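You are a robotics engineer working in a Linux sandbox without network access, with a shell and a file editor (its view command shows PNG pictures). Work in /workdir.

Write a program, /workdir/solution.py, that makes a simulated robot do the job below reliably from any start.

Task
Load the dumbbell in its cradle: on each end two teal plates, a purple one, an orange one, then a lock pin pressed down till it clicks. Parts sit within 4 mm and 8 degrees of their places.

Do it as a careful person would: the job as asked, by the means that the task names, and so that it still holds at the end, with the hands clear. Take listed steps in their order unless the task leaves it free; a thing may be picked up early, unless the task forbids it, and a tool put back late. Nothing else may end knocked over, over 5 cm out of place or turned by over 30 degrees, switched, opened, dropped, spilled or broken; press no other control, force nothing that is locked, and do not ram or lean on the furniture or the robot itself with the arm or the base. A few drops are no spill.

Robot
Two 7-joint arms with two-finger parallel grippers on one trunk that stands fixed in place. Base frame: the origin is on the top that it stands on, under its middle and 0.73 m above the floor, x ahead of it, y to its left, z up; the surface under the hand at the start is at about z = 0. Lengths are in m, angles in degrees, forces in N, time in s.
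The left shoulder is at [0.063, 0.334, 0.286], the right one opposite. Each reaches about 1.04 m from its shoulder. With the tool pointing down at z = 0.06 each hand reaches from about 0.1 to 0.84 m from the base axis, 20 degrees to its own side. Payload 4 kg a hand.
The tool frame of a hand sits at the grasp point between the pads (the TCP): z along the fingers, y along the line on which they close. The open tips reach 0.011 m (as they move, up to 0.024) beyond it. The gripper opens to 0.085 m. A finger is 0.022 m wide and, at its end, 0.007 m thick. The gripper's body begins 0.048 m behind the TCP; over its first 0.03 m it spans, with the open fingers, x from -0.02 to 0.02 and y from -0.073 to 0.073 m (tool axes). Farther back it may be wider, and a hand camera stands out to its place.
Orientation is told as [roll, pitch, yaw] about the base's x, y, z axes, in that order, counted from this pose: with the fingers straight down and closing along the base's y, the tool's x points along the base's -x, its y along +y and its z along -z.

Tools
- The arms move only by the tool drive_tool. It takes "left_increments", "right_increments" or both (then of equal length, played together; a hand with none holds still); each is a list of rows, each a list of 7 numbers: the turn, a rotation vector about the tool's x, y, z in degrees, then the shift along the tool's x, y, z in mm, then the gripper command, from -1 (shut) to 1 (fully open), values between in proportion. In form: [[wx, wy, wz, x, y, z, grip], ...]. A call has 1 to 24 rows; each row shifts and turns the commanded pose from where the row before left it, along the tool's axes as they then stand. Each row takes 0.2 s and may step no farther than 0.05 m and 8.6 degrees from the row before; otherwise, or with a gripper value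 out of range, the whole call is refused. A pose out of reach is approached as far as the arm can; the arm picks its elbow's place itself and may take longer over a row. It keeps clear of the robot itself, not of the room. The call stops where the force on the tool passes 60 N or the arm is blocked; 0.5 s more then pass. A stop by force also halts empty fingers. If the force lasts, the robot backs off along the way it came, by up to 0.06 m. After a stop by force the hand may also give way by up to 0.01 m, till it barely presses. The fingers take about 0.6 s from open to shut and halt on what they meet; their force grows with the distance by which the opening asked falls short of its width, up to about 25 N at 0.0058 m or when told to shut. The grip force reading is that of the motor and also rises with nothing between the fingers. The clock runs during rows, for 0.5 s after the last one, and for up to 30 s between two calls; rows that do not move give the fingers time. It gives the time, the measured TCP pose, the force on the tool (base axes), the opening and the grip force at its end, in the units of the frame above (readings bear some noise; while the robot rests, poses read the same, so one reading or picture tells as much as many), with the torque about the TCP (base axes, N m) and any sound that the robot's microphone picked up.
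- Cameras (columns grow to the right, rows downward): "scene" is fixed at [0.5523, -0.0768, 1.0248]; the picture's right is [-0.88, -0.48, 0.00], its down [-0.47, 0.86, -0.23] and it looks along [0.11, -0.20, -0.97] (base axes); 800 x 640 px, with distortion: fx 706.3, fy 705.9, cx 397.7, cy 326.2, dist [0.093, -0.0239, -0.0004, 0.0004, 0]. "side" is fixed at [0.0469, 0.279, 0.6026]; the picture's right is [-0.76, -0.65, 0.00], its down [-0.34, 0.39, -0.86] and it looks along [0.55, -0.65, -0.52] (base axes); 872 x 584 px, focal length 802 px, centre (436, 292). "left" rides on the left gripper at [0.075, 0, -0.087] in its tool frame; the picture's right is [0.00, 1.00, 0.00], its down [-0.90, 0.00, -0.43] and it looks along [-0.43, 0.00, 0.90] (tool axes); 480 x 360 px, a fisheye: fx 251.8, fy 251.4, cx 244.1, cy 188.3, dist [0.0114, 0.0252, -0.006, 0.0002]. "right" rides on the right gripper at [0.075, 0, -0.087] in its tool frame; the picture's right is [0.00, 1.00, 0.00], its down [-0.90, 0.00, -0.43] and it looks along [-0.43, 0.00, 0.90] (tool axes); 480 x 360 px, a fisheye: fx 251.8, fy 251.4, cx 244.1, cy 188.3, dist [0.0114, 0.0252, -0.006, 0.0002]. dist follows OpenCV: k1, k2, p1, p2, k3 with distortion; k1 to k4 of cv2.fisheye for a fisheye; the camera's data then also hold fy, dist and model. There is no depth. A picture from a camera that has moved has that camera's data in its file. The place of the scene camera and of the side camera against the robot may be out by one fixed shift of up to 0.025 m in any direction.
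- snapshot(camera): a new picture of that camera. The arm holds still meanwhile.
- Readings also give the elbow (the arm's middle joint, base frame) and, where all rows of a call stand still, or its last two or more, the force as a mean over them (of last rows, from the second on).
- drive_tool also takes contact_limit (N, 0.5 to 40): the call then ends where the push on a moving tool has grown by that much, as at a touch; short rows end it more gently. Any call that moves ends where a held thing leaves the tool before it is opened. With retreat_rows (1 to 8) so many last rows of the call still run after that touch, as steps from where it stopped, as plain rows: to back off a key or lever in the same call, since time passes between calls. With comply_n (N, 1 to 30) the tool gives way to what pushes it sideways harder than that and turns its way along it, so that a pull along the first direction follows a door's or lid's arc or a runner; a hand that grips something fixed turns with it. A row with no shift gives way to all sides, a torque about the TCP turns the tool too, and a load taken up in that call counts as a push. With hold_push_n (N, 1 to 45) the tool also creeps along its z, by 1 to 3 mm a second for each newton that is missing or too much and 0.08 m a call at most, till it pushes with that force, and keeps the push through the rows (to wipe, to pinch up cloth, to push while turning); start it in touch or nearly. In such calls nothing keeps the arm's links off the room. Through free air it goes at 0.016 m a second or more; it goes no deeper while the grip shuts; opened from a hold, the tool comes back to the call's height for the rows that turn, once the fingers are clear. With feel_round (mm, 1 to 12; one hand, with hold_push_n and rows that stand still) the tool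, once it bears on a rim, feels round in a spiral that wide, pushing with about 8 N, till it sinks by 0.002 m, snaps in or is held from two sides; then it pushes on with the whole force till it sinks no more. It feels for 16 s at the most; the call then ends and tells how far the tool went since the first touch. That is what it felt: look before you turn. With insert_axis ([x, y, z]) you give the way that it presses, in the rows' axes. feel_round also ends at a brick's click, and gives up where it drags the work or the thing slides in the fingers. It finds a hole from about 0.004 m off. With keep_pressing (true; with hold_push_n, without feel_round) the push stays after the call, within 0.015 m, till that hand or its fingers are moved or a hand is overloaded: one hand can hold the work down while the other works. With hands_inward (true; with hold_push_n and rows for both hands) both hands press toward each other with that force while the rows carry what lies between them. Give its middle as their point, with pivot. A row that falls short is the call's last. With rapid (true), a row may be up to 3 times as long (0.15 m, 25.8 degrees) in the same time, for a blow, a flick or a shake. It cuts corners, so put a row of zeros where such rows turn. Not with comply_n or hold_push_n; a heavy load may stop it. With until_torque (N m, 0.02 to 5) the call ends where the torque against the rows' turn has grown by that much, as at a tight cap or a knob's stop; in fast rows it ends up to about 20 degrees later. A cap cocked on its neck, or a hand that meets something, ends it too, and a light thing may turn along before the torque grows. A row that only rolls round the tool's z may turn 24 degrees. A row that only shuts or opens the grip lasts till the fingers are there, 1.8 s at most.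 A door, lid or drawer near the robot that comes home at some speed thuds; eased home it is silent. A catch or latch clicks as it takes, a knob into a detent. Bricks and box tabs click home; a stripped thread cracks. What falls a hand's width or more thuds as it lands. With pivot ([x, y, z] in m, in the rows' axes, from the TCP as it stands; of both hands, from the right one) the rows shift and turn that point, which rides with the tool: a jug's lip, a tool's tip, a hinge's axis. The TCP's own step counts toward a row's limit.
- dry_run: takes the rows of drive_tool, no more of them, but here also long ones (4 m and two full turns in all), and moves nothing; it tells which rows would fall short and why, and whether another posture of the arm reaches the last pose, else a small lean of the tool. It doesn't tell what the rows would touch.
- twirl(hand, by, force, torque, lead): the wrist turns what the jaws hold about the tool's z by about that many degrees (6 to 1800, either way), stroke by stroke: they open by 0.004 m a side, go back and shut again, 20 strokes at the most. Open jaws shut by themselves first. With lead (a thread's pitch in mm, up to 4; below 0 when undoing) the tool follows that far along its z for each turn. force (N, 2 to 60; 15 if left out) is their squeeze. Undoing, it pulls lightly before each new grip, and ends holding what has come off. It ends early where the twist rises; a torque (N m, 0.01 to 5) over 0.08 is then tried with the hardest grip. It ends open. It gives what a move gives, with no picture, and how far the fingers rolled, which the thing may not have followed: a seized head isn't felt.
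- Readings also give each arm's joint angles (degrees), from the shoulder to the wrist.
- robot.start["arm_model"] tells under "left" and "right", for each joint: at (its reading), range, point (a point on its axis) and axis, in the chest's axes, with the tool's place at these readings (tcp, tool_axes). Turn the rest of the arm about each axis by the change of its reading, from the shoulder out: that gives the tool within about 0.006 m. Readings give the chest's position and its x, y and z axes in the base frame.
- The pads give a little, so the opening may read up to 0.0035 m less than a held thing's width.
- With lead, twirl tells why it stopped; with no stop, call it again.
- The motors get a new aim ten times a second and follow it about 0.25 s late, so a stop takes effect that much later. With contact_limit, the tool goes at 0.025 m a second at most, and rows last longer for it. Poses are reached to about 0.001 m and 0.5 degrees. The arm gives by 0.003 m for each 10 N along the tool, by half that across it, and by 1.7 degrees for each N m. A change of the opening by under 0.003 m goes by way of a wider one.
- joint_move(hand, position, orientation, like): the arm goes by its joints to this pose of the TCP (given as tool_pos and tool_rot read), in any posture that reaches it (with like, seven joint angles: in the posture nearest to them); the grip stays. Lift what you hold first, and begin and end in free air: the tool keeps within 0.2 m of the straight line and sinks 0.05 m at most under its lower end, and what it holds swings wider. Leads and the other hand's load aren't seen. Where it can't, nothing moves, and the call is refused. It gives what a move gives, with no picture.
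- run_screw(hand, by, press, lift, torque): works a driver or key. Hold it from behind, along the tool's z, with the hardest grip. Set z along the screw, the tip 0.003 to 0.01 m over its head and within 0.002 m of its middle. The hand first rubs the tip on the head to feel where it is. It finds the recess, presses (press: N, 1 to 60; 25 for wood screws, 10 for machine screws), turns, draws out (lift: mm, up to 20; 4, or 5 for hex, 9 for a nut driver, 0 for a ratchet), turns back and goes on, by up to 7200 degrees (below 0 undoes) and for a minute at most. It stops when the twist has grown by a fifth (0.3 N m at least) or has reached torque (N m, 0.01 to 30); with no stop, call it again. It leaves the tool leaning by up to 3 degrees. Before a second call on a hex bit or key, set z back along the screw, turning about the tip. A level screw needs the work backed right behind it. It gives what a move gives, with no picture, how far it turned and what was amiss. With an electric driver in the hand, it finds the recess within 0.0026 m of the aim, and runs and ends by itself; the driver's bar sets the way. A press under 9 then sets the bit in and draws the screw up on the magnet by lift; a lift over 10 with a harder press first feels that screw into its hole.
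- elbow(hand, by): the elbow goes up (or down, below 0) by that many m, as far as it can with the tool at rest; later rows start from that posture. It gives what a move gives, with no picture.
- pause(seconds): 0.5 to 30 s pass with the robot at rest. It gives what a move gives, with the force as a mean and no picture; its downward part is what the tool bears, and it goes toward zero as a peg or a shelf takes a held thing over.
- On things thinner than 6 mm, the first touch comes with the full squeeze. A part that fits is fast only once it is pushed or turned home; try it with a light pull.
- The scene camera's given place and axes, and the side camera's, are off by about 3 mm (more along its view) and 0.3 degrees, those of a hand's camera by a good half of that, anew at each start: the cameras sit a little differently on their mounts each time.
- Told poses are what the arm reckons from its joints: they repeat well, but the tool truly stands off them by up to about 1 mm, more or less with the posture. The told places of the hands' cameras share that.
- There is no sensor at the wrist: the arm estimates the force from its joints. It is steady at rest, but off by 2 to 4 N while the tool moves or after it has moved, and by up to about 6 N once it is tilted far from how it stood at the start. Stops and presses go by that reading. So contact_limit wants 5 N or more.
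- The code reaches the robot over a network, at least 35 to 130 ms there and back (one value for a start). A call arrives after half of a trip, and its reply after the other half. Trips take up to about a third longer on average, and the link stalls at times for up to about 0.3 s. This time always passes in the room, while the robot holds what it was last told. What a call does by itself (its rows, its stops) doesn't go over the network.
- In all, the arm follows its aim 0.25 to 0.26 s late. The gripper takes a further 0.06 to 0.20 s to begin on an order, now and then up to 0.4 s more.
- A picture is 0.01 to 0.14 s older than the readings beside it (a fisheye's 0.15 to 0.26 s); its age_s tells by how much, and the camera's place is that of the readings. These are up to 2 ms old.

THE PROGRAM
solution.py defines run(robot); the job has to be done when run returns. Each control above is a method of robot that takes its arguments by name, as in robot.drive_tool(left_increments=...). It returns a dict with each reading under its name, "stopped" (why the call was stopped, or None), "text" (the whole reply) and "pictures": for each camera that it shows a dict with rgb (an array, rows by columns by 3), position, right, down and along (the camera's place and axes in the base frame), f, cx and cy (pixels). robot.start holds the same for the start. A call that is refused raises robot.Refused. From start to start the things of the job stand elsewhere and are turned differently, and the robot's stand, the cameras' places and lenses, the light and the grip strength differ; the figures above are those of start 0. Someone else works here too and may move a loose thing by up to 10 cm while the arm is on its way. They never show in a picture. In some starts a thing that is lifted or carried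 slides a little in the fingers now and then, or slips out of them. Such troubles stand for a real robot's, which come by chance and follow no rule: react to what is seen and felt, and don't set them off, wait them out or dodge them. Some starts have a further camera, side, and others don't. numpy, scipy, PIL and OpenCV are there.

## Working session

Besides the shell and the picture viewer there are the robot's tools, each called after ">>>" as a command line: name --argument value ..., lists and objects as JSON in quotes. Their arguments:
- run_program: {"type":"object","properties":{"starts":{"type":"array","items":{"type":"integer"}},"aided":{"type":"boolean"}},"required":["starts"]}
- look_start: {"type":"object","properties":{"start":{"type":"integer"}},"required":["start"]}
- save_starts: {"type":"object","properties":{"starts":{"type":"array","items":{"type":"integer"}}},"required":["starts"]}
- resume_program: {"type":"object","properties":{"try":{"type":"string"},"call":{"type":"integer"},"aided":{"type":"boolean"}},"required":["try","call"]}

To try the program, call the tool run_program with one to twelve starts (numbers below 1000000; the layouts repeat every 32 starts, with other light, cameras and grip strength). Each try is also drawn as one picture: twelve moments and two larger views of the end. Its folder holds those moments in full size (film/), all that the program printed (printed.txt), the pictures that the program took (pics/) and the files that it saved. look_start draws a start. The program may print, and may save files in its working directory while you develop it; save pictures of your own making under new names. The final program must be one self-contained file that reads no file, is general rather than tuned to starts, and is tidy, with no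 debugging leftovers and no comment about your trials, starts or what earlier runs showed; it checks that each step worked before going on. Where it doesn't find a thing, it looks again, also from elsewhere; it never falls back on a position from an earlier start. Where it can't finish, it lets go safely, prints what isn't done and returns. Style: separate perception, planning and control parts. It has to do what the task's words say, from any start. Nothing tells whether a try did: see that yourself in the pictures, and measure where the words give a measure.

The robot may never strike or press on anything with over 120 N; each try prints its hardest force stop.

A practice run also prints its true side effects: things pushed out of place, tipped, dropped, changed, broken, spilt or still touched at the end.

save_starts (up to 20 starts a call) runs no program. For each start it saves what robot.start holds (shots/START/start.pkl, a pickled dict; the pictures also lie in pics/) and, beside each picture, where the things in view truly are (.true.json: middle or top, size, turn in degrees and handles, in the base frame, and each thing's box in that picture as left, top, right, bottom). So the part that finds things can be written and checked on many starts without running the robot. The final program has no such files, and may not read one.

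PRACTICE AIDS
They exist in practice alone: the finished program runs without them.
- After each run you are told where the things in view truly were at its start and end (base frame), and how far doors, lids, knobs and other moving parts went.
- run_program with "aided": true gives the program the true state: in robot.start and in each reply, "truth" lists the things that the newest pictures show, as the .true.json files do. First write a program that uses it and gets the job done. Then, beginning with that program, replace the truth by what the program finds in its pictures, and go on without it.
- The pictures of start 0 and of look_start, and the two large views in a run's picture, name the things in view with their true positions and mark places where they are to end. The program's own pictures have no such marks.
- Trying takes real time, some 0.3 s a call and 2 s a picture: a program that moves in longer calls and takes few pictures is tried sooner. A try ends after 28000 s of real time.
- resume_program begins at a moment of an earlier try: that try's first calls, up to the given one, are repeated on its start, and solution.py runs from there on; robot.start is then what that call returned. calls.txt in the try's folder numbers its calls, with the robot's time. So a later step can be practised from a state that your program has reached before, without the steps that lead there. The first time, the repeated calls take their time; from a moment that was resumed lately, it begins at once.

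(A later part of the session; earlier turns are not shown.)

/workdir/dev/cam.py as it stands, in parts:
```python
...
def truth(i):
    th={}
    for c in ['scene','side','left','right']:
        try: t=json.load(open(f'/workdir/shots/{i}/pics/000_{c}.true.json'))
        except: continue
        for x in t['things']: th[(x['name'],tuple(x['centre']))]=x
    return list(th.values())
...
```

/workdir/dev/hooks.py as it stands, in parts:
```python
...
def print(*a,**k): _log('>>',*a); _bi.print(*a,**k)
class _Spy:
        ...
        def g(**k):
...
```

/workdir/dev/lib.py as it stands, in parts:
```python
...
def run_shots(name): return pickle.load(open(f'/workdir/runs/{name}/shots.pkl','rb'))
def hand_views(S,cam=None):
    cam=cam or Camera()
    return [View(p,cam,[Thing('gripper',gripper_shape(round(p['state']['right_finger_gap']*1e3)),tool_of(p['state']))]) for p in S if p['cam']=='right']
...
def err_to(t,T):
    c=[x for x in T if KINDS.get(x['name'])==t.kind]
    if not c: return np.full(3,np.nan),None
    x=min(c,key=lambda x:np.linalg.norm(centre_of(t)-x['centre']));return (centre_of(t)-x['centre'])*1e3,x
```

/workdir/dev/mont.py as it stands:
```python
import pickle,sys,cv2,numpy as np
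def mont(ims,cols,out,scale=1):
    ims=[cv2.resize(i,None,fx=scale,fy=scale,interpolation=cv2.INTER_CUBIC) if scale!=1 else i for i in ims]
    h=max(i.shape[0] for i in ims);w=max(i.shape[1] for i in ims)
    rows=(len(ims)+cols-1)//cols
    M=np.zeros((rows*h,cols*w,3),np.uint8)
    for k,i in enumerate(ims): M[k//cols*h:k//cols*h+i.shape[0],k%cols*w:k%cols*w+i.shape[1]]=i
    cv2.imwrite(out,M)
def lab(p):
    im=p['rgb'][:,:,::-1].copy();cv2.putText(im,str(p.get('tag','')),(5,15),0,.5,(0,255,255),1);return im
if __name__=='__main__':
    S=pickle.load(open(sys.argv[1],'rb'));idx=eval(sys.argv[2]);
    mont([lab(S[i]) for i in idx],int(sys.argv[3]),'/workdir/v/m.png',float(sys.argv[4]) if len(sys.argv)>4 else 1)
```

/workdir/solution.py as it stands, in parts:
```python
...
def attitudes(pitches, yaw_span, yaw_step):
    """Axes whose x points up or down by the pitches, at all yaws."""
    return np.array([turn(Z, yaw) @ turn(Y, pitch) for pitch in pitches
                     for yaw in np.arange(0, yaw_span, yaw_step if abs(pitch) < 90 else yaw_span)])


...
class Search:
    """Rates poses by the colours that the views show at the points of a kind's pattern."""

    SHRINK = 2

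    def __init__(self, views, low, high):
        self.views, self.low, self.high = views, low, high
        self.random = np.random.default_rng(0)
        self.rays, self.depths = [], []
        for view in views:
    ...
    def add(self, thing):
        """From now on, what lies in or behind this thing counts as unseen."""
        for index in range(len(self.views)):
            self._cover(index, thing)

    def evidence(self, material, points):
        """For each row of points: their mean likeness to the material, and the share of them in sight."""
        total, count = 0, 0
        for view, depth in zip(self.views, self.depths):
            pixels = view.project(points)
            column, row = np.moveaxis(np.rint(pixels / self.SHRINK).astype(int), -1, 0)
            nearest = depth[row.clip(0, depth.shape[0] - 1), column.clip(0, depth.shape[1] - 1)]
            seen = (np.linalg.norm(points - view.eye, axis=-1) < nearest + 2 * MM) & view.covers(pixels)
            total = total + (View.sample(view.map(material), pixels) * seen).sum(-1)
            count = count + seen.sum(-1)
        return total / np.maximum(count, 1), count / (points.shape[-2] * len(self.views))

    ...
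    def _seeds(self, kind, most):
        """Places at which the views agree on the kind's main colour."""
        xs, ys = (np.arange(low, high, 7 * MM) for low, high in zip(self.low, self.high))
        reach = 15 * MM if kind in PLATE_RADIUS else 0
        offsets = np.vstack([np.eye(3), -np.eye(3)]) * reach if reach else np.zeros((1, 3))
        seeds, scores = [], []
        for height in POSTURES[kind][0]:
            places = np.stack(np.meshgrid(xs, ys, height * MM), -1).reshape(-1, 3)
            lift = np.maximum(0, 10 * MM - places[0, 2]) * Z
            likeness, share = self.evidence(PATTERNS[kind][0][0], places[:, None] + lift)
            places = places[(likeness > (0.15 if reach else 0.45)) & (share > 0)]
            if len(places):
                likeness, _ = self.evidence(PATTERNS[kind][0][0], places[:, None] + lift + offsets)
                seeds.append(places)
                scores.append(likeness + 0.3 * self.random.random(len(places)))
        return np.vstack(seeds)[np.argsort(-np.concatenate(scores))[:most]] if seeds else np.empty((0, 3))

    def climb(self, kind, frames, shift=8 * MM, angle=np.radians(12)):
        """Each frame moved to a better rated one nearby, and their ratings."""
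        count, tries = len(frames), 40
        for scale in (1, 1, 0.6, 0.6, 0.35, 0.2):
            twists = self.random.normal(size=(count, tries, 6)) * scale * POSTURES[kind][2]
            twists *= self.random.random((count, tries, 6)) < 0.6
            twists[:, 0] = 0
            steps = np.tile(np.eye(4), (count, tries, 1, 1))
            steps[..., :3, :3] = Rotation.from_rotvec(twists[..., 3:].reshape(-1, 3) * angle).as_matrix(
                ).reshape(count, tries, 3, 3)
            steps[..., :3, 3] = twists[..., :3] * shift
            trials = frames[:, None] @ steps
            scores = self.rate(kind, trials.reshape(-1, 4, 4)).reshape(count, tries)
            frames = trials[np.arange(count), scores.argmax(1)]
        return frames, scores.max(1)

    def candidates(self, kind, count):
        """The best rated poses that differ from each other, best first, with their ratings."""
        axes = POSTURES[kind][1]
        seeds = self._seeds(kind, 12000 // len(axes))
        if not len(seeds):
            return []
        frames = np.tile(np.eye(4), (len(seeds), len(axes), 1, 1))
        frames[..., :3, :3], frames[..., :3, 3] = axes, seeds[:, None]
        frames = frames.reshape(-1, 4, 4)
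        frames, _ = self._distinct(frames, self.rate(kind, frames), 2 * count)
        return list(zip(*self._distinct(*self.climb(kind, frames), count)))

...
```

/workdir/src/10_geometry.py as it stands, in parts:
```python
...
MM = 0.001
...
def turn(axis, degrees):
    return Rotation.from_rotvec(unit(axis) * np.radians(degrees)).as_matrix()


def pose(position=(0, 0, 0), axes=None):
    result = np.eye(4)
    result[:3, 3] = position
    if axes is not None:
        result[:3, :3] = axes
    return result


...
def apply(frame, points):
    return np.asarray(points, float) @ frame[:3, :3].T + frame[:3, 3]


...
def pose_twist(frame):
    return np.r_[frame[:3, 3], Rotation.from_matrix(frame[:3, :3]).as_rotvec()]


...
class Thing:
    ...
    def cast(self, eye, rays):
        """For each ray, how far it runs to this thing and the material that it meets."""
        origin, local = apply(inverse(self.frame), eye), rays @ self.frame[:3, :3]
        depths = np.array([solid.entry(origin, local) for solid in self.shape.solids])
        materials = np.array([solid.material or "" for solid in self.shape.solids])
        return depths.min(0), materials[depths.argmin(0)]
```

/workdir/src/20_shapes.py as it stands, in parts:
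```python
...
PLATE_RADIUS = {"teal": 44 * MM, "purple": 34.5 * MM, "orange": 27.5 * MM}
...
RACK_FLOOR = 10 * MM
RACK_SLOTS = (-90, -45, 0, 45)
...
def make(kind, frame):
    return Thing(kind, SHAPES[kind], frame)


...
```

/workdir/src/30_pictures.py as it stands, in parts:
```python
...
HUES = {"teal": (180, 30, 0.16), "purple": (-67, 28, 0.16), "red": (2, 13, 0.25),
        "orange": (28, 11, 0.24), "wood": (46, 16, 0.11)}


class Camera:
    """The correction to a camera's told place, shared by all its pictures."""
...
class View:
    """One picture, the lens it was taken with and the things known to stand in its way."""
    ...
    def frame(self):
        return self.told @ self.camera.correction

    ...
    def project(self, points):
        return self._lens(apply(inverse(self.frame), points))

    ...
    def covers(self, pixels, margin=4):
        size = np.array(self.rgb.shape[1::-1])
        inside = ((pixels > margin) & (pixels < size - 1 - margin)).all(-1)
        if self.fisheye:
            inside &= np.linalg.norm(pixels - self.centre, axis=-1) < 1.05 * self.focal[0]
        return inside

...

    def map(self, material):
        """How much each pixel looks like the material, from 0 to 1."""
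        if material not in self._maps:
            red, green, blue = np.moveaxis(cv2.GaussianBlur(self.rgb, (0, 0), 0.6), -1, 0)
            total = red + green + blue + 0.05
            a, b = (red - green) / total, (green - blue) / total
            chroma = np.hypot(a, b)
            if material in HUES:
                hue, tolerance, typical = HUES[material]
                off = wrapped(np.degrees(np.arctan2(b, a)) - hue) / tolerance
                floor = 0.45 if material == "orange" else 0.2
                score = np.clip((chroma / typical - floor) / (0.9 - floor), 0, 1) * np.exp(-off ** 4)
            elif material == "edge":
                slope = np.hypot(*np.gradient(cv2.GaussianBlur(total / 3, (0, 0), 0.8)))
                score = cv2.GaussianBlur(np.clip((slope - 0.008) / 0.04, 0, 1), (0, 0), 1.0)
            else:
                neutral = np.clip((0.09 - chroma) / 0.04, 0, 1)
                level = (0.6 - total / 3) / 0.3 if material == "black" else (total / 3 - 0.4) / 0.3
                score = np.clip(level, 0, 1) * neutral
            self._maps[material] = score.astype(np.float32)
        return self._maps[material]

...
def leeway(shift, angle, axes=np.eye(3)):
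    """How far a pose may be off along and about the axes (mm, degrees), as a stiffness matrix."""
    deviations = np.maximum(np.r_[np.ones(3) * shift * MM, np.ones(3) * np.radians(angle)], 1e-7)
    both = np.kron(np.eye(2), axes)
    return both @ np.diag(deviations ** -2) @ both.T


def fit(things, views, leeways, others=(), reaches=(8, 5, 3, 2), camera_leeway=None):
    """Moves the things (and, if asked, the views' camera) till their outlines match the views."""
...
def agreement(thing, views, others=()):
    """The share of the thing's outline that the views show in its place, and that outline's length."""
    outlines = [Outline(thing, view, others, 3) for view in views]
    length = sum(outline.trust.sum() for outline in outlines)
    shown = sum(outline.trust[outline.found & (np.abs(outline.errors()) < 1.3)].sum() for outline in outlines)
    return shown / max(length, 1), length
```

>>> run_program --starts '[9,15,23,14,8,31,4,19]'

```text
start 9: the program ran to its end; ended at 26 s after 17 calls; force stops 0; side effects: none; picture: runs/009_start9/film.png
truly, at the start (base frame, m): dumbbell bar middle [0.504, -0.373, 0.032], turned -173.0 degrees; large weight plate middle [0.288, -0.249, 0.054], turned -91.0 degrees; large weight plate middle [0.378, -0.25, 0.054], turned -91.0 degrees; medium weight plate middle [0.333, -0.249, 0.044], turned -91.0 degrees; small weight plate middle [0.243, -0.248, 0.037], turned -91.0 degrees; large weight plate middle [0.65, -0.275, 0.054], turned -91.0 degrees; large weight plate middle [0.785, -0.276, 0.054], turned -91.0 degrees; medium weight plate middle [0.695, -0.275, 0.044], turned -91.0 degrees; small weight plate middle [0.74, -0.276, 0.037], turned -91.0 degrees; lock pin middle [0.416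, -0.276, 0.019], turned -110.0 degrees; lock pin middle [0.744, -0.203, 0.021], turned 143.0 degrees; dumbbell leaflet middle [0.517, -0.736, 0.133], turned 172.0 degrees; bar rest middle [0.504, -0.373, 0.019], turned -173.0 degrees; plate rack middle [0.333, -0.249, 0.019], turned 179.0 degrees
truly, at the end (base frame, m): dumbbell bar middle [0.504, -0.373, 0.032], turned -173.0 degrees; large weight plate middle [0.288, -0.249, 0.054], turned -91.0 degrees; large weight plate middle [0.378, -0.25, 0.054], turned -91.0 degrees; medium weight plate middle [0.333, -0.249, 0.044], turned -91.0 degrees; small weight plate middle [0.243, -0.248, 0.037], turned -91.0 degrees; large weight plate middle [0.65, -0.275, 0.054], turned -91.0 degrees; large weight plate middle [0.785, -0.276, 0.054], turned -91.0 degrees; medium weight plate middle [0.695, -0.275, 0.044], turned -91.0 degrees; small weight plate middle [0.74, -0.276, 0.037], turned -91.0 degrees; lock pin middle [0.416, -0.276, 0.019], turned -110.0 degrees; lock pin middle [0.744, -0.203, 0.021], turned 143.0 degrees; plate rack middle [0.333, -0.249, 0.019], turned 179.0 degrees; bar rest middle [0.504, -0.373, 0.019], turned -173.0 degrees; plate rack middle [0.695, -0.275, 0.019], turned 179.0 degrees
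real 39 s, cpu 1 s

start 15: the program ran to its end; ended at 28 s after 17 calls; force stops 0; side effects: none; picture: runs/009_start15/film.png
truly, at the start (base frame, m): dumbbell bar middle [0.571, -0.336, 0.02], turned -174.0 degrees; large weight plate middle [0.39, -0.193, 0.054], turned -92.0 degrees; large weight plate middle [0.48, -0.195, 0.054], turned -92.0 degrees; medium weight plate middle [0.435, -0.194, 0.044], turned -92.0 degrees; small weight plate middle [0.345, -0.191, 0.037], turned -92.0 degrees; large weight plate middle [0.68, -0.204, 0.054], turned -85.0 degrees; large weight plate middle [0.814, -0.193, 0.054], turned -85.0 degrees; medium weight plate middle [0.725, -0.201, 0.044], turned -85.0 degrees; small weight plate middle [0.77, -0.197, 0.037], turned -85.0 degrees; lock pin middle [0.515, -0.222, 0.019], turned -86.0 degrees; lock pin middle [0.632, -0.278, 0.021], turned -104.0 degrees; dumbbell leaflet middle [0.468, -0.621, 0.133], turned 169.0 degrees; plate rack middle [0.435, -0.194, 0.019], turned 178.0 degrees; bar rest middle [0.539, -0.29, 0.019], turned -178.0 degrees
truly, at the end (base frame, m): dumbbell bar middle [0.571, -0.336, 0.02], turned -174.0 degrees; large weight plate middle [0.39, -0.193, 0.054], turned -92.0 degrees; large weight plate middle [0.48, -0.195, 0.054], turned -92.0 degrees; medium weight plate middle [0.435, -0.194, 0.044], turned -92.0 degrees; small weight plate middle [0.345, -0.191, 0.037], turned -92.0 degrees; large weight plate middle [0.68, -0.204, 0.054], turned -85.0 degrees; large weight plate middle [0.814, -0.193, 0.054], turned -85.0 degrees; medium weight plate middle [0.725, -0.201, 0.044], turned -85.0 degrees; small weight plate middle [0.77, -0.197, 0.037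], turned -85.0 degrees; lock pin middle [0.515, -0.222, 0.019], turned -86.0 degrees; lock pin middle [0.632, -0.278, 0.021], turned -104.0 degrees; plate rack middle [0.435, -0.194, 0.019], turned 178.0 degrees; bar rest middle [0.539, -0.29, 0.019], turned -178.0 degrees; plate rack middle [0.725, -0.201, 0.019], turned -175.0 degrees; dumbbell leaflet middle [0.468, -0.621, 0.133], turned 169.0 degrees
real 41 s, cpu 1 s

start 23: the program ran to its end; ended at 27 s after 17 calls; force stops 0; side effects: none; picture: runs/009_start23/film.png
truly, at the start (base frame, m): dumbbell bar middle [0.546, -0.372, 0.032], turned 174.0 degrees; large weight plate middle [0.304, -0.283, 0.054], turned -84.0 degrees; large weight plate middle [0.394, -0.273, 0.054], turned -84.0 degrees; medium weight plate middle [0.349, -0.278, 0.044], turned -84.0 degrees; small weight plate middle [0.259, -0.288, 0.037], turned -84.0 degrees; large weight plate middle [0.68, -0.263, 0.054], turned -97.0 degrees; large weight plate middle [0.814, -0.28, 0.054], turned -97.0 degrees; medium weight plate middle [0.724, -0.269, 0.044], turned -97.0 degrees; small weight plate middle [0.769, -0.274, 0.037], turned -97.0 degrees; lock pin middle [0.432, -0.294, 0.019], turned -108.0 degrees; lock pin middle [0.71, -0.393, 0.021], turned 28.0 degrees; dumbbell leaflet middle [0.454, -0.629, 0.133], turned 173.0 degrees; bar rest middle [0.546, -0.372, 0.019], turned 174.0 degrees; plate rack middle [0.349, -0.278, 0.019], turned -174.0 degrees
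truly, at the end (base frame, m): dumbbell bar middle [0.546, -0.372, 0.032], turned 174.0 degrees; large weight plate middle [0.304, -0.283, 0.054], turned -84.0 degrees; large weight plate middle [0.394, -0.273, 0.054], turned -84.0 degrees; medium weight plate middle [0.349, -0.278, 0.044], turned -84.0 degrees; small weight plate middle [0.259, -0.288, 0.037], turned -84.0 degrees; large weight plate middle [0.68, -0.263, 0.054], turned -97.0 degrees; large weight plate middle [0.814, -0.28, 0.054], turned -97.0 degrees; medium weight plate middle [0.724, -0.269, 0.044], turned -97.0 degrees; small weight plate middle [0.769, -0.274, 0.037], turned -97.0 degrees; lock pin middle [0.432, -0.294, 0.019], turned -108.0 degrees; lock pin middle [0.71, -0.393, 0.021], turned 28.0 degrees; plate rack middle [0.349, -0.278, 0.019], turned -174.0 degrees; bar rest middle [0.546, -0.372, 0.019], turned 174.0 degrees; dumbbell leaflet middle [0.454, -0.629, 0.133], turned 173.0 degrees; plate rack middle [0.724, -0.269, 0.019], turned 173.0 degrees
real 38 s, cpu 1 s

start 14: the program ran to its end; ended at 27 s after 17 calls; force stops 0; side effects: none; picture: runs/009_start14/film.png
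truly, at the start (base frame, m): dumbbell bar middle [0.419, -0.344, 0.02], turned -150.0 degrees; large weight plate middle [0.271, -0.214, 0.054], turned -90.0 degrees; large weight plate middle [0.361, -0.214, 0.054], turned -90.0 degrees; medium weight plate middle [0.316, -0.214, 0.044], turned -90.0 degrees; small weight plate middle [0.226, -0.213, 0.037], turned -90.0 degrees; large weight plate middle [0.678, -0.219, 0.054], turned -97.0 degrees; large weight plate middle [0.812, -0.234, 0.054], turned -97.0 degrees; medium weight plate middle [0.723, -0.224, 0.044], turned -97.0 degrees; small weight plate middle [0.767, -0.229, 0.037], turned -97.0 degrees; lock pin middle [0.475, -0.203, 0.021], turned -91.0 degrees; lock pin middle [0.707, -0.359, 0.021], turned 116.0 degrees; dumbbell leaflet middle [0.442, -0.63, 0.133], turned 168.0 degrees; bar rest middle [0.599, -0.325, 0.019], turned -177.0 degrees; plate rack middle [0.316, -0.214, 0.019], turned 180.0 degrees
truly, at the end (base frame, m): dumbbell bar middle [0.419, -0.344, 0.02], turned -150.0 degrees; large weight plate middle [0.271, -0.214, 0.054], turned -90.0 degrees; large weight plate middle [0.361, -0.214, 0.054], turned -90.0 degrees; medium weight plate middle [0.316, -0.214, 0.044], turned -90.0 degrees; small weight plate middle [0.226, -0.213, 0.037], turned -90.0 degrees; large weight plate middle [0.678, -0.219, 0.054], turned -97.0 degrees; large weight plate middle [0.812, -0.234, 0.054], turned -97.0 degrees; medium weight plate middle [0.723, -0.224, 0.044], turned -97.0 degrees; small weight plate middle [0.767, -0.229, 0.037], turned -97.0 degrees; lock pin middle [0.475, -0.203, 0.021], turned -91.0 degrees; lock pin middle [0.707, -0.359, 0.021], turned 116.0 degrees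; plate rack middle [0.316, -0.214, 0.019], turned 180.0 degrees; bar rest middle [0.599, -0.325, 0.019], turned -177.0 degrees; plate rack middle [0.723, -0.224, 0.019], turned 173.0 degrees; dumbbell leaflet middle [0.442, -0.63, 0.133], turned 168.0 degrees
real 38 s, cpu 1 s

start 8: the program ran to its end; ended at 26 s after 17 calls; force stops 0; side effects: none; picture: runs/009_start8/film.png
truly, at the start (base frame, m): dumbbell bar middle [0.64, -0.305, 0.032], turned 180.0 degrees; large weight plate middle [0.438, -0.193, 0.054], turned -90.0 degrees; large weight plate middle [0.528, -0.194, 0.054], turned -90.0 degrees; medium weight plate middle [0.483, -0.194, 0.044], turned -90.0 degrees; small weight plate middle [0.393, -0.193, 0.037], turned -90.0 degrees; large weight plate middle [0.718, -0.219, 0.054], turned -93.0 degrees; large weight plate middle [0.853, -0.227, 0.054], turned -93.0 degrees; medium weight plate middle [0.763, -0.222, 0.044], turned -93.0 degrees; small weight plate middle [0.808, -0.224, 0.037], turned -93.0 degrees; lock pin middle [0.531, -0.361, 0.021], turned -98.0 degrees; lock pin middle [0.64, -0.251, 0.021], turned -1.0 degrees; dumbbell leaflet middle [0.581, -0.619, 0.133], turned 163.0 degrees; plate rack middle [0.483, -0.193, 0.019], turned 180.0 degrees; bar rest middle [0.64, -0.305, 0.019], turned 180.0 degrees; plate rack middle [0.763, -0.222, 0.019], turned 177.0 degrees
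truly, at the end (base frame, m): dumbbell bar middle [0.64, -0.305, 0.032], turned 180.0 degrees; large weight plate middle [0.438, -0.193, 0.054], turned -90.0 degrees; large weight plate middle [0.528, -0.194, 0.054], turned -90.0 degrees; medium weight plate middle [0.483, -0.194, 0.044], turned -90.0 degrees; small weight plate middle [0.393, -0.193, 0.037], turned -90.0 degrees; large weight plate middle [0.718, -0.219, 0.054], turned -93.0 degrees; large weight plate middle [0.853, -0.227, 0.054], turned -93.0 degrees; medium weight plate middle [0.763, -0.222, 0.044], turned -93.0 degrees; small weight plate middle [0.808, -0.224, 0.037], turned -93.0 degrees; lock pin middle [0.531, -0.361, 0.021], turned -98.0 degrees; lock pin middle [0.64, -0.251, 0.021], turned -1.0 degrees; plate rack middle [0.483, -0.193, 0.019], turned 180.0 degrees; bar rest middle [0.64, -0.305, 0.019], turned 180.0 degrees; plate rack middle [0.763, -0.222, 0.019], turned 177.0 degrees; dumbbell leaflet middle [0.581, -0.619, 0.133], turned 163.0 degrees
real 38 s, cpu 1 s

start 31: the program ran to its end; ended at 26 s after 17 calls; force stops 0; side effects: none; picture: runs/009_start31/film.png
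truly, at the start (base frame, m): dumbbell bar middle [0.64, -0.405, 0.032], turned 180.0 degrees; large weight plate middle [0.381, -0.332, 0.054], turned -92.0 degrees; large weight plate middle [0.471, -0.336, 0.054], turned -92.0 degrees; medium weight plate middle [0.426, -0.334, 0.044], turned -92.0 degrees; small weight plate middle [0.336, -0.331, 0.037], turned -92.0 degrees; large weight plate middle [0.699, -0.288, 0.054], turned -89.0 degrees; large weight plate middle [0.834, -0.287, 0.054], turned -89.0 degrees; medium weight plate middle [0.744, -0.288, 0.044], turned -89.0 degrees; small weight plate middle [0.789, -0.288, 0.037], turned -89.0 degrees; lock pin middle [0.523, -0.271, 0.021], turned 92.0 degrees; lock pin middle [0.748, -0.45, 0.009], turned -144.0 degrees; dumbbell leaflet middle [0.574, -0.745, 0.133], turned -162.0 degrees; plate rack middle [0.426, -0.334, 0.019], turned 178.0 degrees; bar rest middle [0.64, -0.405, 0.019], turned 180.0 degrees
truly, at the end (base frame, m): dumbbell bar middle [0.64, -0.405, 0.032], turned 180.0 degrees; large weight plate middle [0.381, -0.332, 0.054], turned -92.0 degrees; large weight plate middle [0.471, -0.336, 0.054], turned -92.0 degrees; medium weight plate middle [0.426, -0.334, 0.044], turned -92.0 degrees; small weight plate middle [0.336, -0.331, 0.037], turned -92.0 degrees; large weight plate middle [0.699, -0.288, 0.054], turned -89.0 degrees; large weight plate middle [0.834, -0.287, 0.054], turned -89.0 degrees; medium weight plate middle [0.744, -0.288, 0.044], turned -89.0 degrees; small weight plate middle [0.789, -0.288, 0.037], turned -89.0 degrees; lock pin middle [0.523, -0.271, 0.021], turned 92.0 degrees; lock pin middle [0.748, -0.45, 0.009], turned -144.0 degrees; plate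 rack middle [0.426, -0.334, 0.019], turned 178.0 degrees; bar rest middle [0.64, -0.405, 0.019], turned 180.0 degrees; plate rack middle [0.744, -0.288, 0.019], turned -179.0 degrees; dumbbell leaflet middle [0.574, -0.745, 0.133], turned -162.0 degrees
real 35 s, cpu 1 s

start 4: the program ran to its end; ended at 28 s after 17 calls; force stops 0; side effects: none; picture: runs/009_start4/film.png
truly, at the start (base frame, m): dumbbell bar middle [0.531, -0.326, 0.031], turned 85.0 degrees; large weight plate middle [0.297, -0.251, 0.054], turned -94.0 degrees; large weight plate middle [0.387, -0.257, 0.054], turned -94.0 degrees; medium weight plate middle [0.342, -0.254, 0.044], turned -94.0 degrees; small weight plate middle [0.252, -0.247, 0.037], turned -94.0 degrees; large weight plate middle [0.693, -0.281, 0.054], turned -101.0 degrees; large weight plate middle [0.825, -0.308, 0.054], turned -101.0 degrees; medium weight plate middle [0.737, -0.29, 0.044], turned -101.0 degrees; small weight plate middle [0.781, -0.299, 0.037], turned -101.0 degrees; lock pin middle [0.45, -0.157, 0.021], turned -130.0 degrees; lock pin middle [0.623, -0.18, 0.021], turned 176.0 degrees; dumbbell leaflet middle [0.436, -0.676, 0.133], turned -171.0 degrees; bar rest middle [0.54, -0.305, 0.019], turned 180.0 degrees; plate rack middle [0.737, -0.29, 0.019], turned 169.0 degrees; plate rack middle [0.342, -0.254, 0.019], turned 176.0 degrees
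truly, at the end (base frame, m): dumbbell bar middle [0.531, -0.326, 0.031], turned 85.0 degrees; large weight plate middle [0.297, -0.251, 0.054], turned -94.0 degrees; large weight plate middle [0.387, -0.257, 0.054], turned -94.0 degrees; medium weight plate middle [0.342, -0.254, 0.044], turned -94.0 degrees; small weight plate middle [0.252, -0.247, 0.037], turned -94.0 degrees; large weight plate middle [0.693, -0.281, 0.054], turned -101.0 degrees; large weight plate middle [0.825, -0.308, 0.054], turned -101.0 degrees; medium weight plate middle [0.737, -0.29, 0.044], turned -101.0 degrees; small weight plate middle [0.781, -0.299, 0.037], turned -101.0 degrees; lock pin middle [0.45, -0.157, 0.021], turned -130.0 degrees; lock pin middle [0.623, -0.18, 0.021], turned 176.0 degrees; plate rack middle [0.342, -0.254, 0.019], turned 176.0 degrees; bar rest middle [0.54, -0.305, 0.019], turned 180.0 degrees; plate rack middle [0.737, -0.29, 0.019], turned 169.0 degrees
real 42 s, cpu 1 s

start 19: the program ran to its end; ended at 26 s after 17 calls; force stops 0; side effects: none; picture: runs/009_start19/film.png
truly, at the start (base frame, m): dumbbell bar middle [0.572, -0.301, 0.032], turned 179.0 degrees; large weight plate middle [0.334, -0.207, 0.054], turned -85.0 degrees; large weight plate middle [0.423, -0.199, 0.054], turned -85.0 degrees; medium weight plate middle [0.378, -0.203, 0.044], turned -85.0 degrees; small weight plate middle [0.289, -0.212, 0.037], turned -85.0 degrees; large weight plate middle [0.664, -0.203, 0.054], turned -96.0 degrees; large weight plate middle [0.799, -0.217, 0.054], turned -96.0 degrees; medium weight plate middle [0.709, -0.208, 0.044], turned -96.0 degrees; small weight plate middle [0.754, -0.213, 0.037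], turned -96.0 degrees; lock pin middle [0.437, -0.378, 0.021], turned -20.0 degrees; lock pin middle [0.629, -0.386, 0.021], turned -12.0 degrees; dumbbell leaflet middle [0.476, -0.581, 0.133], turned 176.0 degrees; bar rest middle [0.572, -0.301, 0.019], turned 179.0 degrees; plate rack middle [0.378, -0.203, 0.019], turned -175.0 degrees; plate rack middle [0.709, -0.208, 0.019], turned 174.0 degrees
truly, at the end (base frame, m): dumbbell bar middle [0.572, -0.301, 0.032], turned 179.0 degrees; large weight plate middle [0.334, -0.207, 0.054], turned -85.0 degrees; large weight plate middle [0.423, -0.199, 0.054], turned -85.0 degrees; medium weight plate middle [0.378, -0.203, 0.044], turned -85.0 degrees; small weight plate middle [0.289, -0.212, 0.037], turned -85.0 degrees; large weight plate middle [0.664, -0.203, 0.054], turned -96.0 degrees; large weight plate middle [0.799, -0.217, 0.054], turned -96.0 degrees; medium weight plate middle [0.709, -0.208, 0.044], turned -96.0 degrees; small weight plate middle [0.754, -0.213, 0.037], turned -96.0 degrees; lock pin middle [0.437, -0.378, 0.021], turned -20.0 degrees; lock pin middle [0.629, -0.386, 0.021], turned -12.0 degrees; plate rack middle [0.378, -0.203, 0.019], turned -175.0 degrees; bar rest middle [0.572, -0.301, 0.019], turned 179.0 degrees; dumbbell leaflet middle [0.476, -0.581, 0.133], turned 176.0 degrees; plate rack middle [0.709, -0.208, 0.019], turned 174.0 degrees
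real 39 s, cpu 1 s
```

```bash
cd /workdir; grep -h -E "elbow|\[6\]|\[17\]|\[16\]" runs/009_start14/log.txt runs/009_start15/log.txt | cut -c1-260
cat > src/40_search.py <<'E'
# ======================================================================================
# Perception, part 2: searching the views for a thing that may be anywhere on the bench
# ======================================================================================

def ring(radius, count, x=0.0):
    angles = np.arange(count) * 2 * np.pi / count
    return np.column_stack([np.full(count, x), radius * np.cos(angles), radius * np.sin(angles)])


def lattice(xs, ys, zs):
    return np.array(list(itertools.product(xs, ys, zs)), float) * MM


def border(half_x, half_y, z):
    return np.vstack([lattice(np.linspace(-half_x, half_x, 9), (-half_y, half_y), [z]),
                      lattice((-half_x, half_x), np.array([-0.5, 0.5]) * half_y, [z]).repeat(2, 0)])


def plate_pattern(colour):
    radius = PLATE_RADIUS[colour]
    return [(colour, np.vstack([ring(radius - 3 * MM, 16), ring(0.6 * radius, 6)]), 1.0),
            (colour, ring(radius + 6 * MM, 12), -0.4)]


SLEEVE_XS = (-116, -98, -80, -62, 62, 80, 98, 116)

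# For each kind: points of its own frame, the material that they show, and whether it speaks
# for the thing (weight above 0) or against it. The first entry is the thing's main colour.
PATTERNS = {
    **{colour: plate_pattern(colour) for colour in PLATE_RADIUS},
    "pin": [("red", np.vstack([ring(6.5 * MM, 5, 6 * MM), ring(6.5 * MM, 5, -6 * MM)]), 0.8),
            ("red", ring(16 * MM, 8), -0.4), ("edge", lattice((20, 25, 30), [0], [0]), 0.2)],
    "bar": [("black", lattice((-26, -13, 0, 13, 26), (-8, 0, 8), [0]), 0.55),
            ("steel", lattice((-41, 41), (-8, 0, 8), [0]), 0.3), ("black", lattice(SLEEVE_XS, (-4, 4), [0]), -0.7),
            ("edge", lattice(SLEEVE_XS, (-9.5, 9.5), [0]), 0.5), ("edge", lattice(SLEEVE_XS, (-19, 19), [0]), -0.2)],
    "cradle": [("black", np.vstack([border(93, 48, 12), lattice((-105, 105), (-7, 7), [4])]), 0.8),
               ("black", border(107, 62, 6), -0.7), ("edge", border(99, 54, 10), 0.4)],
    "rack": [("rack", border(104, 25, 10), 1.0), ("wood", border(117, 38, 8), -0.7),
             ("wood", lattice((82, 98), (-8, 8), [38]), 0.3), ("plate", lattice(RACK_SLOTS, [0], [55]), 0.3)],
    "rest": [("wood", border(50, 25, 12), 1.0), ("wood", border(64, 40, 8), -0.7)],
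}


def attitudes(pitches, yaw_span, yaw_step):
    """Axes whose x points up or down by the pitches, at all yaws."""
    return np.array([turn(Z, yaw) @ turn(Y, pitch) for pitch in pitches
                     for yaw in np.arange(0, yaw_span, yaw_step if abs(pitch) < 90 else yaw_span)])


STANDING = np.array([1.0, 1.0, 0.0, 0.0, 0.0, 1.0])
LOOSE = np.ones(6)

# For each kind: the heights (mm) and attitudes to try, and which of its six freedoms it has.
POSTURES = {
    **{colour: (np.arange(5, 70, 10), attitudes((0, -35, 35, 90), 180, 20), LOOSE) for colour in PLATE_RADIUS},
    "pin": (np.array([9, 20, 33, 46, 62, 78]), attitudes((0, -90, 90), 360, 20), LOOSE),
    "bar": (np.array([20, 32, 45, 60]), attitudes([0], 180, 6), LOOSE * [1, 1, 1, 0, 0.5, 0.5]),
    "cradle": (np.array([0]), attitudes([0], 180, 10), STANDING),
    "rack": (np.array([0]), attitudes([0], 360, 10), STANDING),
    "rest": (np.array([0]), attitudes([0], 180, 10), STANDING),
}


class Search:
    """Rates poses by the colours that the views show at the points of a kind's pattern."""

    SHRINK = 2

    def __init__(self, views, low, high):
        self.views, self.low, self.high = views, low, high
        self.random = np.random.default_rng(0)
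        self.rays, self.depths = [], []
        for view in views:
            rows, columns = np.mgrid[:view.rgb.shape[0]:self.SHRINK, :view.rgb.shape[1]:self.SHRINK]
            pixels = np.stack([columns, rows], -1)
            self.rays.append(view.rays(pixels.reshape(-1, 2)))
            self.depths.append(np.where(view.covers(pixels), np.float32(9), np.float32(0)))
            for blocker in view.blockers:
                self._cover(len(self.rays) - 1, blocker)

    def _cover(self, index, thing):
        eye, rays, depth = self.views[index].eye, self.rays[index], self.depths[index].reshape(-1)
        towards = apply(thing.frame, (thing.shape.low + thing.shape.high) / 2) - eye
        radius = np.linalg.norm(thing.shape.high - thing.shape.low) / 2
        near = towards @ towards - (rays @ towards) ** 2 < radius ** 2
        depth[near] = np.minimum(depth[near], thing.cast(eye, rays[near])[0])

    def add(self, thing):
        """From now on, what lies in or behind this thing counts as unseen."""
        for index in range(len(self.views)):
            self._cover(index, thing)

    def evidence(self, material, points, cell=None):
        """For each row of points: their mean likeness to the material, and the share of them in sight."""
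        shape, points = points.shape[:-1], points.reshape(-1, 3)
        source = slice(None)
        if cell:
            cells = np.rint(points / cell).astype(np.int64)
            _, first, source = np.unique(cells @ [1 << 24, 1 << 12, 1], return_index=True, return_inverse=True)
            points = cells[first] * cell
        total, count = 0, 0
        for view, depth in zip(self.views, self.depths):
            pixels = view.project(points)
            column, row = np.rint(pixels / self.SHRINK).astype(int).T
            nearest = depth[row.clip(0, depth.shape[0] - 1), column.clip(0, depth.shape[1] - 1)]
            seen = (np.linalg.norm(points - view.eye, axis=-1) < nearest + 2 * MM) & view.covers(pixels)
            total = total + ndimage.map_coordinates(view.map(material), pixels.T[::-1], order=1) * seen
            count = count + seen
        total, count = (values[source].reshape(shape).sum(-1) for values in (total, count))
        return total / np.maximum(count, 1), count / (shape[-1] * len(self.views))

    def rate(self, kind, frames, cell=None):
        score, sight = 0, None
        for material, points, weight in PATTERNS[kind]:
            placed = points @ frames[:, :3, :3].transpose(0, 2, 1) + frames[:, None, :3, 3]
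            likeness, share = self.evidence(material, placed, cell)
            score, sight = score + weight * likeness, share if sight is None else sight
        return score * np.minimum(sight / 0.25, 1)

    def _seeds(self, kind, most):
        """Places at which the views agree on the kind's main colour."""
        xs, ys = (np.arange(low, high, 6 * MM) for low, high in zip(self.low, self.high))
        places = np.stack(np.meshgrid(xs, ys, POSTURES[kind][0] * MM), -1).reshape(-1, 3)
        around = np.vstack([np.eye(3), -np.eye(3)]) * (16 if kind in PLATE_RADIUS else 4) * MM
        likeness, _ = self.evidence(PATTERNS[kind][0][0], np.maximum(places, [-9, -9, 9 * MM])[:, None] + around,
                                    3 * MM)
        best = np.argsort(-likeness - 0.2 * self.random.random(len(places)) * (likeness > 0.3))[:most]
        return places[best[likeness[best] > 0.3]]

    def climb(self, kind, frames, shift=6 * MM, angle=np.radians(10)):
        """Each frame moved to a better rated one nearby, and their ratings."""
        count, tries = len(frames), 40
        for scale in (1, 1, 0.6, 0.6, 0.35, 0.2):
            twists = self.random.normal(size=(count, tries, 6)) * scale * POSTURES[kind][2]
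            twists *= self.random.random((count, tries, 6)) < 0.6
            twists[:, 0] = 0
            steps = np.tile(np.eye(4), (count, tries, 1, 1))
            steps[..., :3, :3] = Rotation.from_rotvec(twists[..., 3:].reshape(-1, 3) * angle).as_matrix(
                ).reshape(count, tries, 3, 3)
            steps[..., :3, 3] = twists[..., :3] * shift
            trials = frames[:, None] @ steps
            scores = self.rate(kind, trials.reshape(-1, 4, 4)).reshape(count, tries)
            frames = trials[np.arange(count), scores.argmax(1)]
        return frames, scores.max(1)

    def candidates(self, kind, count):
        """The best rated poses that differ from each other, best first, with their ratings."""
        axes = POSTURES[kind][1]
        seeds = self._seeds(kind, 60000 // len(axes))
        if not len(seeds):
            return []
        frames = np.tile(np.eye(4), (len(seeds), len(axes), 1, 1))
        frames[..., :3, :3], frames[..., :3, 3] = axes, seeds[:, None]
        frames = frames.reshape(-1, 4, 4)
        frames, _ = self._distinct(frames, self.rate(kind, frames, 3 * MM), 3 * count)
        return list(zip(*self._distinct(*self.climb(kind, frames), count)))

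    @staticmethod
    def _distinct(frames, scores, count):
        chosen, left = [], np.ones(len(frames), bool)
        while len(chosen) < count and left.any():
            best = np.flatnonzero(left)[scores[left].argmax()]
            chosen.append(best)
            left &= np.linalg.norm(frames[:, :3, 3] - frames[best, :3, 3], axis=1) > 16 * MM
        return frames[chosen], scores[chosen]
E
python3 - <<'E'
p='/workdir/src/30_pictures.py';s=open(p).read()
s=s.replace('''    def map(self, material):
        """How much each pixel looks like the material, from 0 to 1."""
        if material not in self._maps:
''','''    def map(self, material):
        """How much each pixel looks like the material, from 0 to 1."""
        if material in MIXTURES:
            return np.max([self.map(part) for part in MIXTURES[material]], axis=0)
        if material not in self._maps:
''')
s=s.replace('''"wood": (46, 16, 0.11)}
''','''"wood": (46, 16, 0.11)}
MIXTURES = {"plate": ("teal", "purple", "orange"), "rack": ("wood", "plate")}
''')
open(p,'w').write(s)
E
cat > dev/t_search.py <<'E'
exec(open('/workdir/dev/lib.py').read())
import time
KIT={"cradle":1,"rack":2,"teal":4,"purple":2,"orange":2,"rest":1,"bar":1,"pin":2}
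for s in eval(sys.argv[1]):
    S=run_shots(f'009_start{s}');V=hand_views(S);T=truth(s)
    c=Search([View(S[0],Camera())],(.33,-.7),(.8,.0)).candidates('cradle',3)[0][0][:3,3]
    t0=time.time();se=Search(V,c[:2]+[-.42,-.12],c[:2]+[.36,.42]);known=[]
    print('start',s)
    for kind,n in KIT.items():
        out=[]
        C=se.candidates(kind,n+3) if kind not in PLATE_RADIUS else [(f,se.rate(kind,f[None])[0]) for r in known if r.kind=='rack' for sl in RACK_SLOTS for f in [r.frame@pose([sl*MM,0,RACK_FLOOR+PLATE_RADIUS[kind]])]]
        for f,r in C:
            if r<.3: continue
            t=make(kind,f)
            lw=leeway([5,5,0],[0,0,5]) if kind in('cradle','rack','rest') else leeway(5,8)
            if kind=='bar': lw=leeway(5,[0,3,3],f[:3,:3])
            if kind in PLATE_RADIUS: lw=leeway([3,3,.3],2)
            fit([t],V,[lw],known);a,L=agreement(t,V,known)
            out.append((a,L,r,se.rate(kind,t.frame[None])[0],t))
        out.sort(key=lambda o:-o[0]-o[2])
        txt=[];got=[]
        for a,L,r,r2,t in out:
            if any(np.linalg.norm(t.position-g.position)<(.05 if kind=='rack' else .015) for g in got): continue
            e=np.linalg.norm(err_to(t,T)[0])
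            ok=len(got)<n
            txt.append('%sa%.2f r%.2f L%d e%.0f'%('*' if ok else '',a,r,L,e))
            if ok: got.append(t)
        known+=got
        if kind in('cradle','teal'):
            fit(known,V,[leeway([3,3,0],[0,0,2]) if t.kind in('cradle','rack') else leeway([3,3,.3],2) for t in known],camera_leeway=leeway(2,.2))
            print('  cam',(pose_twist(V[0].camera.correction)*[1e3,1e3,1e3,57.3,57.3,57.3]).round(2))
        for t in got: se.add(t)
        print(' ',kind,' | '.join(txt[:n+1]))
    print('  t %.1f'%(time.time()-t0))
E
python3 dev/t_search.py "[9,15,4]"
```

```text
  [3] elbow 0 {'hand': 'right', 'by': 0.2} t 7.2 [401.0, -430.6, 330.1] [-0.1, 0.1, -0.1] F [-1.3, -0.7, -1.5] gap 85.3 0.1 q [32, 8, 57, 97, -7, 79, -154] 
  [6] drive 7  t 12.5 [377.3, -355.2, 214.0] [0.2, 3.4, 89.9] F [-1.1, 1.2, 0.3] gap 85.3 0.0 q [44, 10, 53, 118, -6, 56, -78] 
  [16] drive 7  t 27.3 [337.6, -218.1, 200.0] [-0.1, 10.4, -90.1] F [-0.2, 0.0, 0.4] gap 85.3 0.1 q [4, 6, -8, 124, -12, 49, 86] 
  [17] shot 6 right
  [3] elbow 0 {'hand': 'right', 'by': 0.2} t 6.1 [399.9, -426.2, 356.9] [0.0, 0.0, 0.0] F [-0.2, -0.8, 0.3] gap 85.2 0.2 q [38, 8, 63, 93, -7, 84, -154] 
  [6] drive 7  t 11.7 [408.2, -345.0, 214.3] [0.1, 3.7, 90.2] F [0.7, 0.0, 0.4] gap 85.2 0.1 q [46, 16, 57, 113, -12, 58, -74] 
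  [16] drive 7  t 27.4 [369.4, -208.7, 200.8] [0.0, 10.5, -90.0] F [0.0, -0.8, -0.7] gap 85.2 0.0 q [8, 10, -4, 119, -12, 50, 86] 
  [17] shot 6 right
start 9
  cam [ 2.29  1.    1.19 -0.24  0.09 -0.22]
  cradle *a0.41 r0.82 L868 enan | a0.17 r0.47 L861 enan
  rack *a0.50 r1.34 L881 e363 | *a0.43 r1.26 L774 e0 | a0.18 r0.84 L680 e441
  cam [ 2.18  0.59  1.12 -0.29  0.1  -0.22]
  teal *a0.86 r0.78 L298 e0 | *a0.87 r0.73 L351 e1 | *a0.83 r0.63 L195 e0 | *a0.84 r0.57 L218 e1
  purple *a0.82 r0.70 L178 e1 | *a0.79 r0.70 L228 e1
  orange *a0.82 r0.53 L49 e1 | *a0.73 r0.57 L148 e2
  rest *a0.42 r0.92 L222 e168 | a0.34 r0.89 L143 e243
  bar *a0.72 r0.96 L639 e1 | a0.15 r0.92 L317 e117
  pin *a0.90 r0.78 L104 e1 | *a0.67 r0.91 L120 e4 | a0.18 r0.40 L17 e169
  t 8.4
start 15
  cam [ 2.07  0.67 -0.08  0.12 -0.01  0.02]
  cradle *a0.54 r0.83 L848 enan | a0.21 r0.42 L788 enan
  rack *a0.49 r1.31 L854 e289 | *a0.38 r1.21 L865 e0 | a0.25 r0.93 L944 e110
  cam [ 2.21 -0.13 -0.57  0.03 -0.01  0.06]
  teal *a0.87 r0.75 L337 e1 | *a0.89 r0.72 L311 e1 | *a0.75 r0.70 L281 e0 | *a0.81 r0.62 L197 e1
  purple *a0.87 r0.73 L206 e0 | *a0.83 r0.69 L225 e1
  orange *a0.74 r0.55 L149 e1 | *a0.69 r0.46 L125 e1
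  rest *a0.83 r0.86 L680 e1 | a0.44 r0.88 L131 e231
  bar *a0.43 r1.02 L592 e1 | a0.29 r0.98 L229 e147
  pin *a0.96 r0.90 L125 e0 | *a0.83 r0.82 L118 e1 | a0.14 r0.40 L29 e318
  t 8.5
start 4
  cam [ 0.68  0.63 -0.39  0.   -0.05 -0.09]
  cradle *a0.84 r0.89 L875 enan | a0.21 r0.44 L897 enan
  rack *a0.55 r1.39 L790 e1 | *a0.48 r1.34 L831 e1 | a0.21 r0.88 L677 e52
  cam [ 0.56 -0.32 -0.5  -0.11 -0.04 -0.08]
  teal *a0.90 r0.74 L144 e1 | *a0.80 r0.77 L343 e0 | *a0.78 r0.73 L337 e1 | *a0.87 r0.59 L203 e1
  purple *a0.84 r0.72 L190 e1 | *a0.84 r0.60 L177 e1
  orange *a0.64 r0.60 L103 e1 | *a0.66 r0.51 L53 e1
  rest *a0.36 r0.95 L169 e153 | a0.38 r0.91 L223 e146
  bar *a0.59 r1.03 L552 e1 | a0.19 r0.92 L339 e125
  pin *a0.96 r0.92 L127 e1 | *a0.92 r0.90 L108 e1 | a0.48 r0.33 L25 e317
  t 8.3
```

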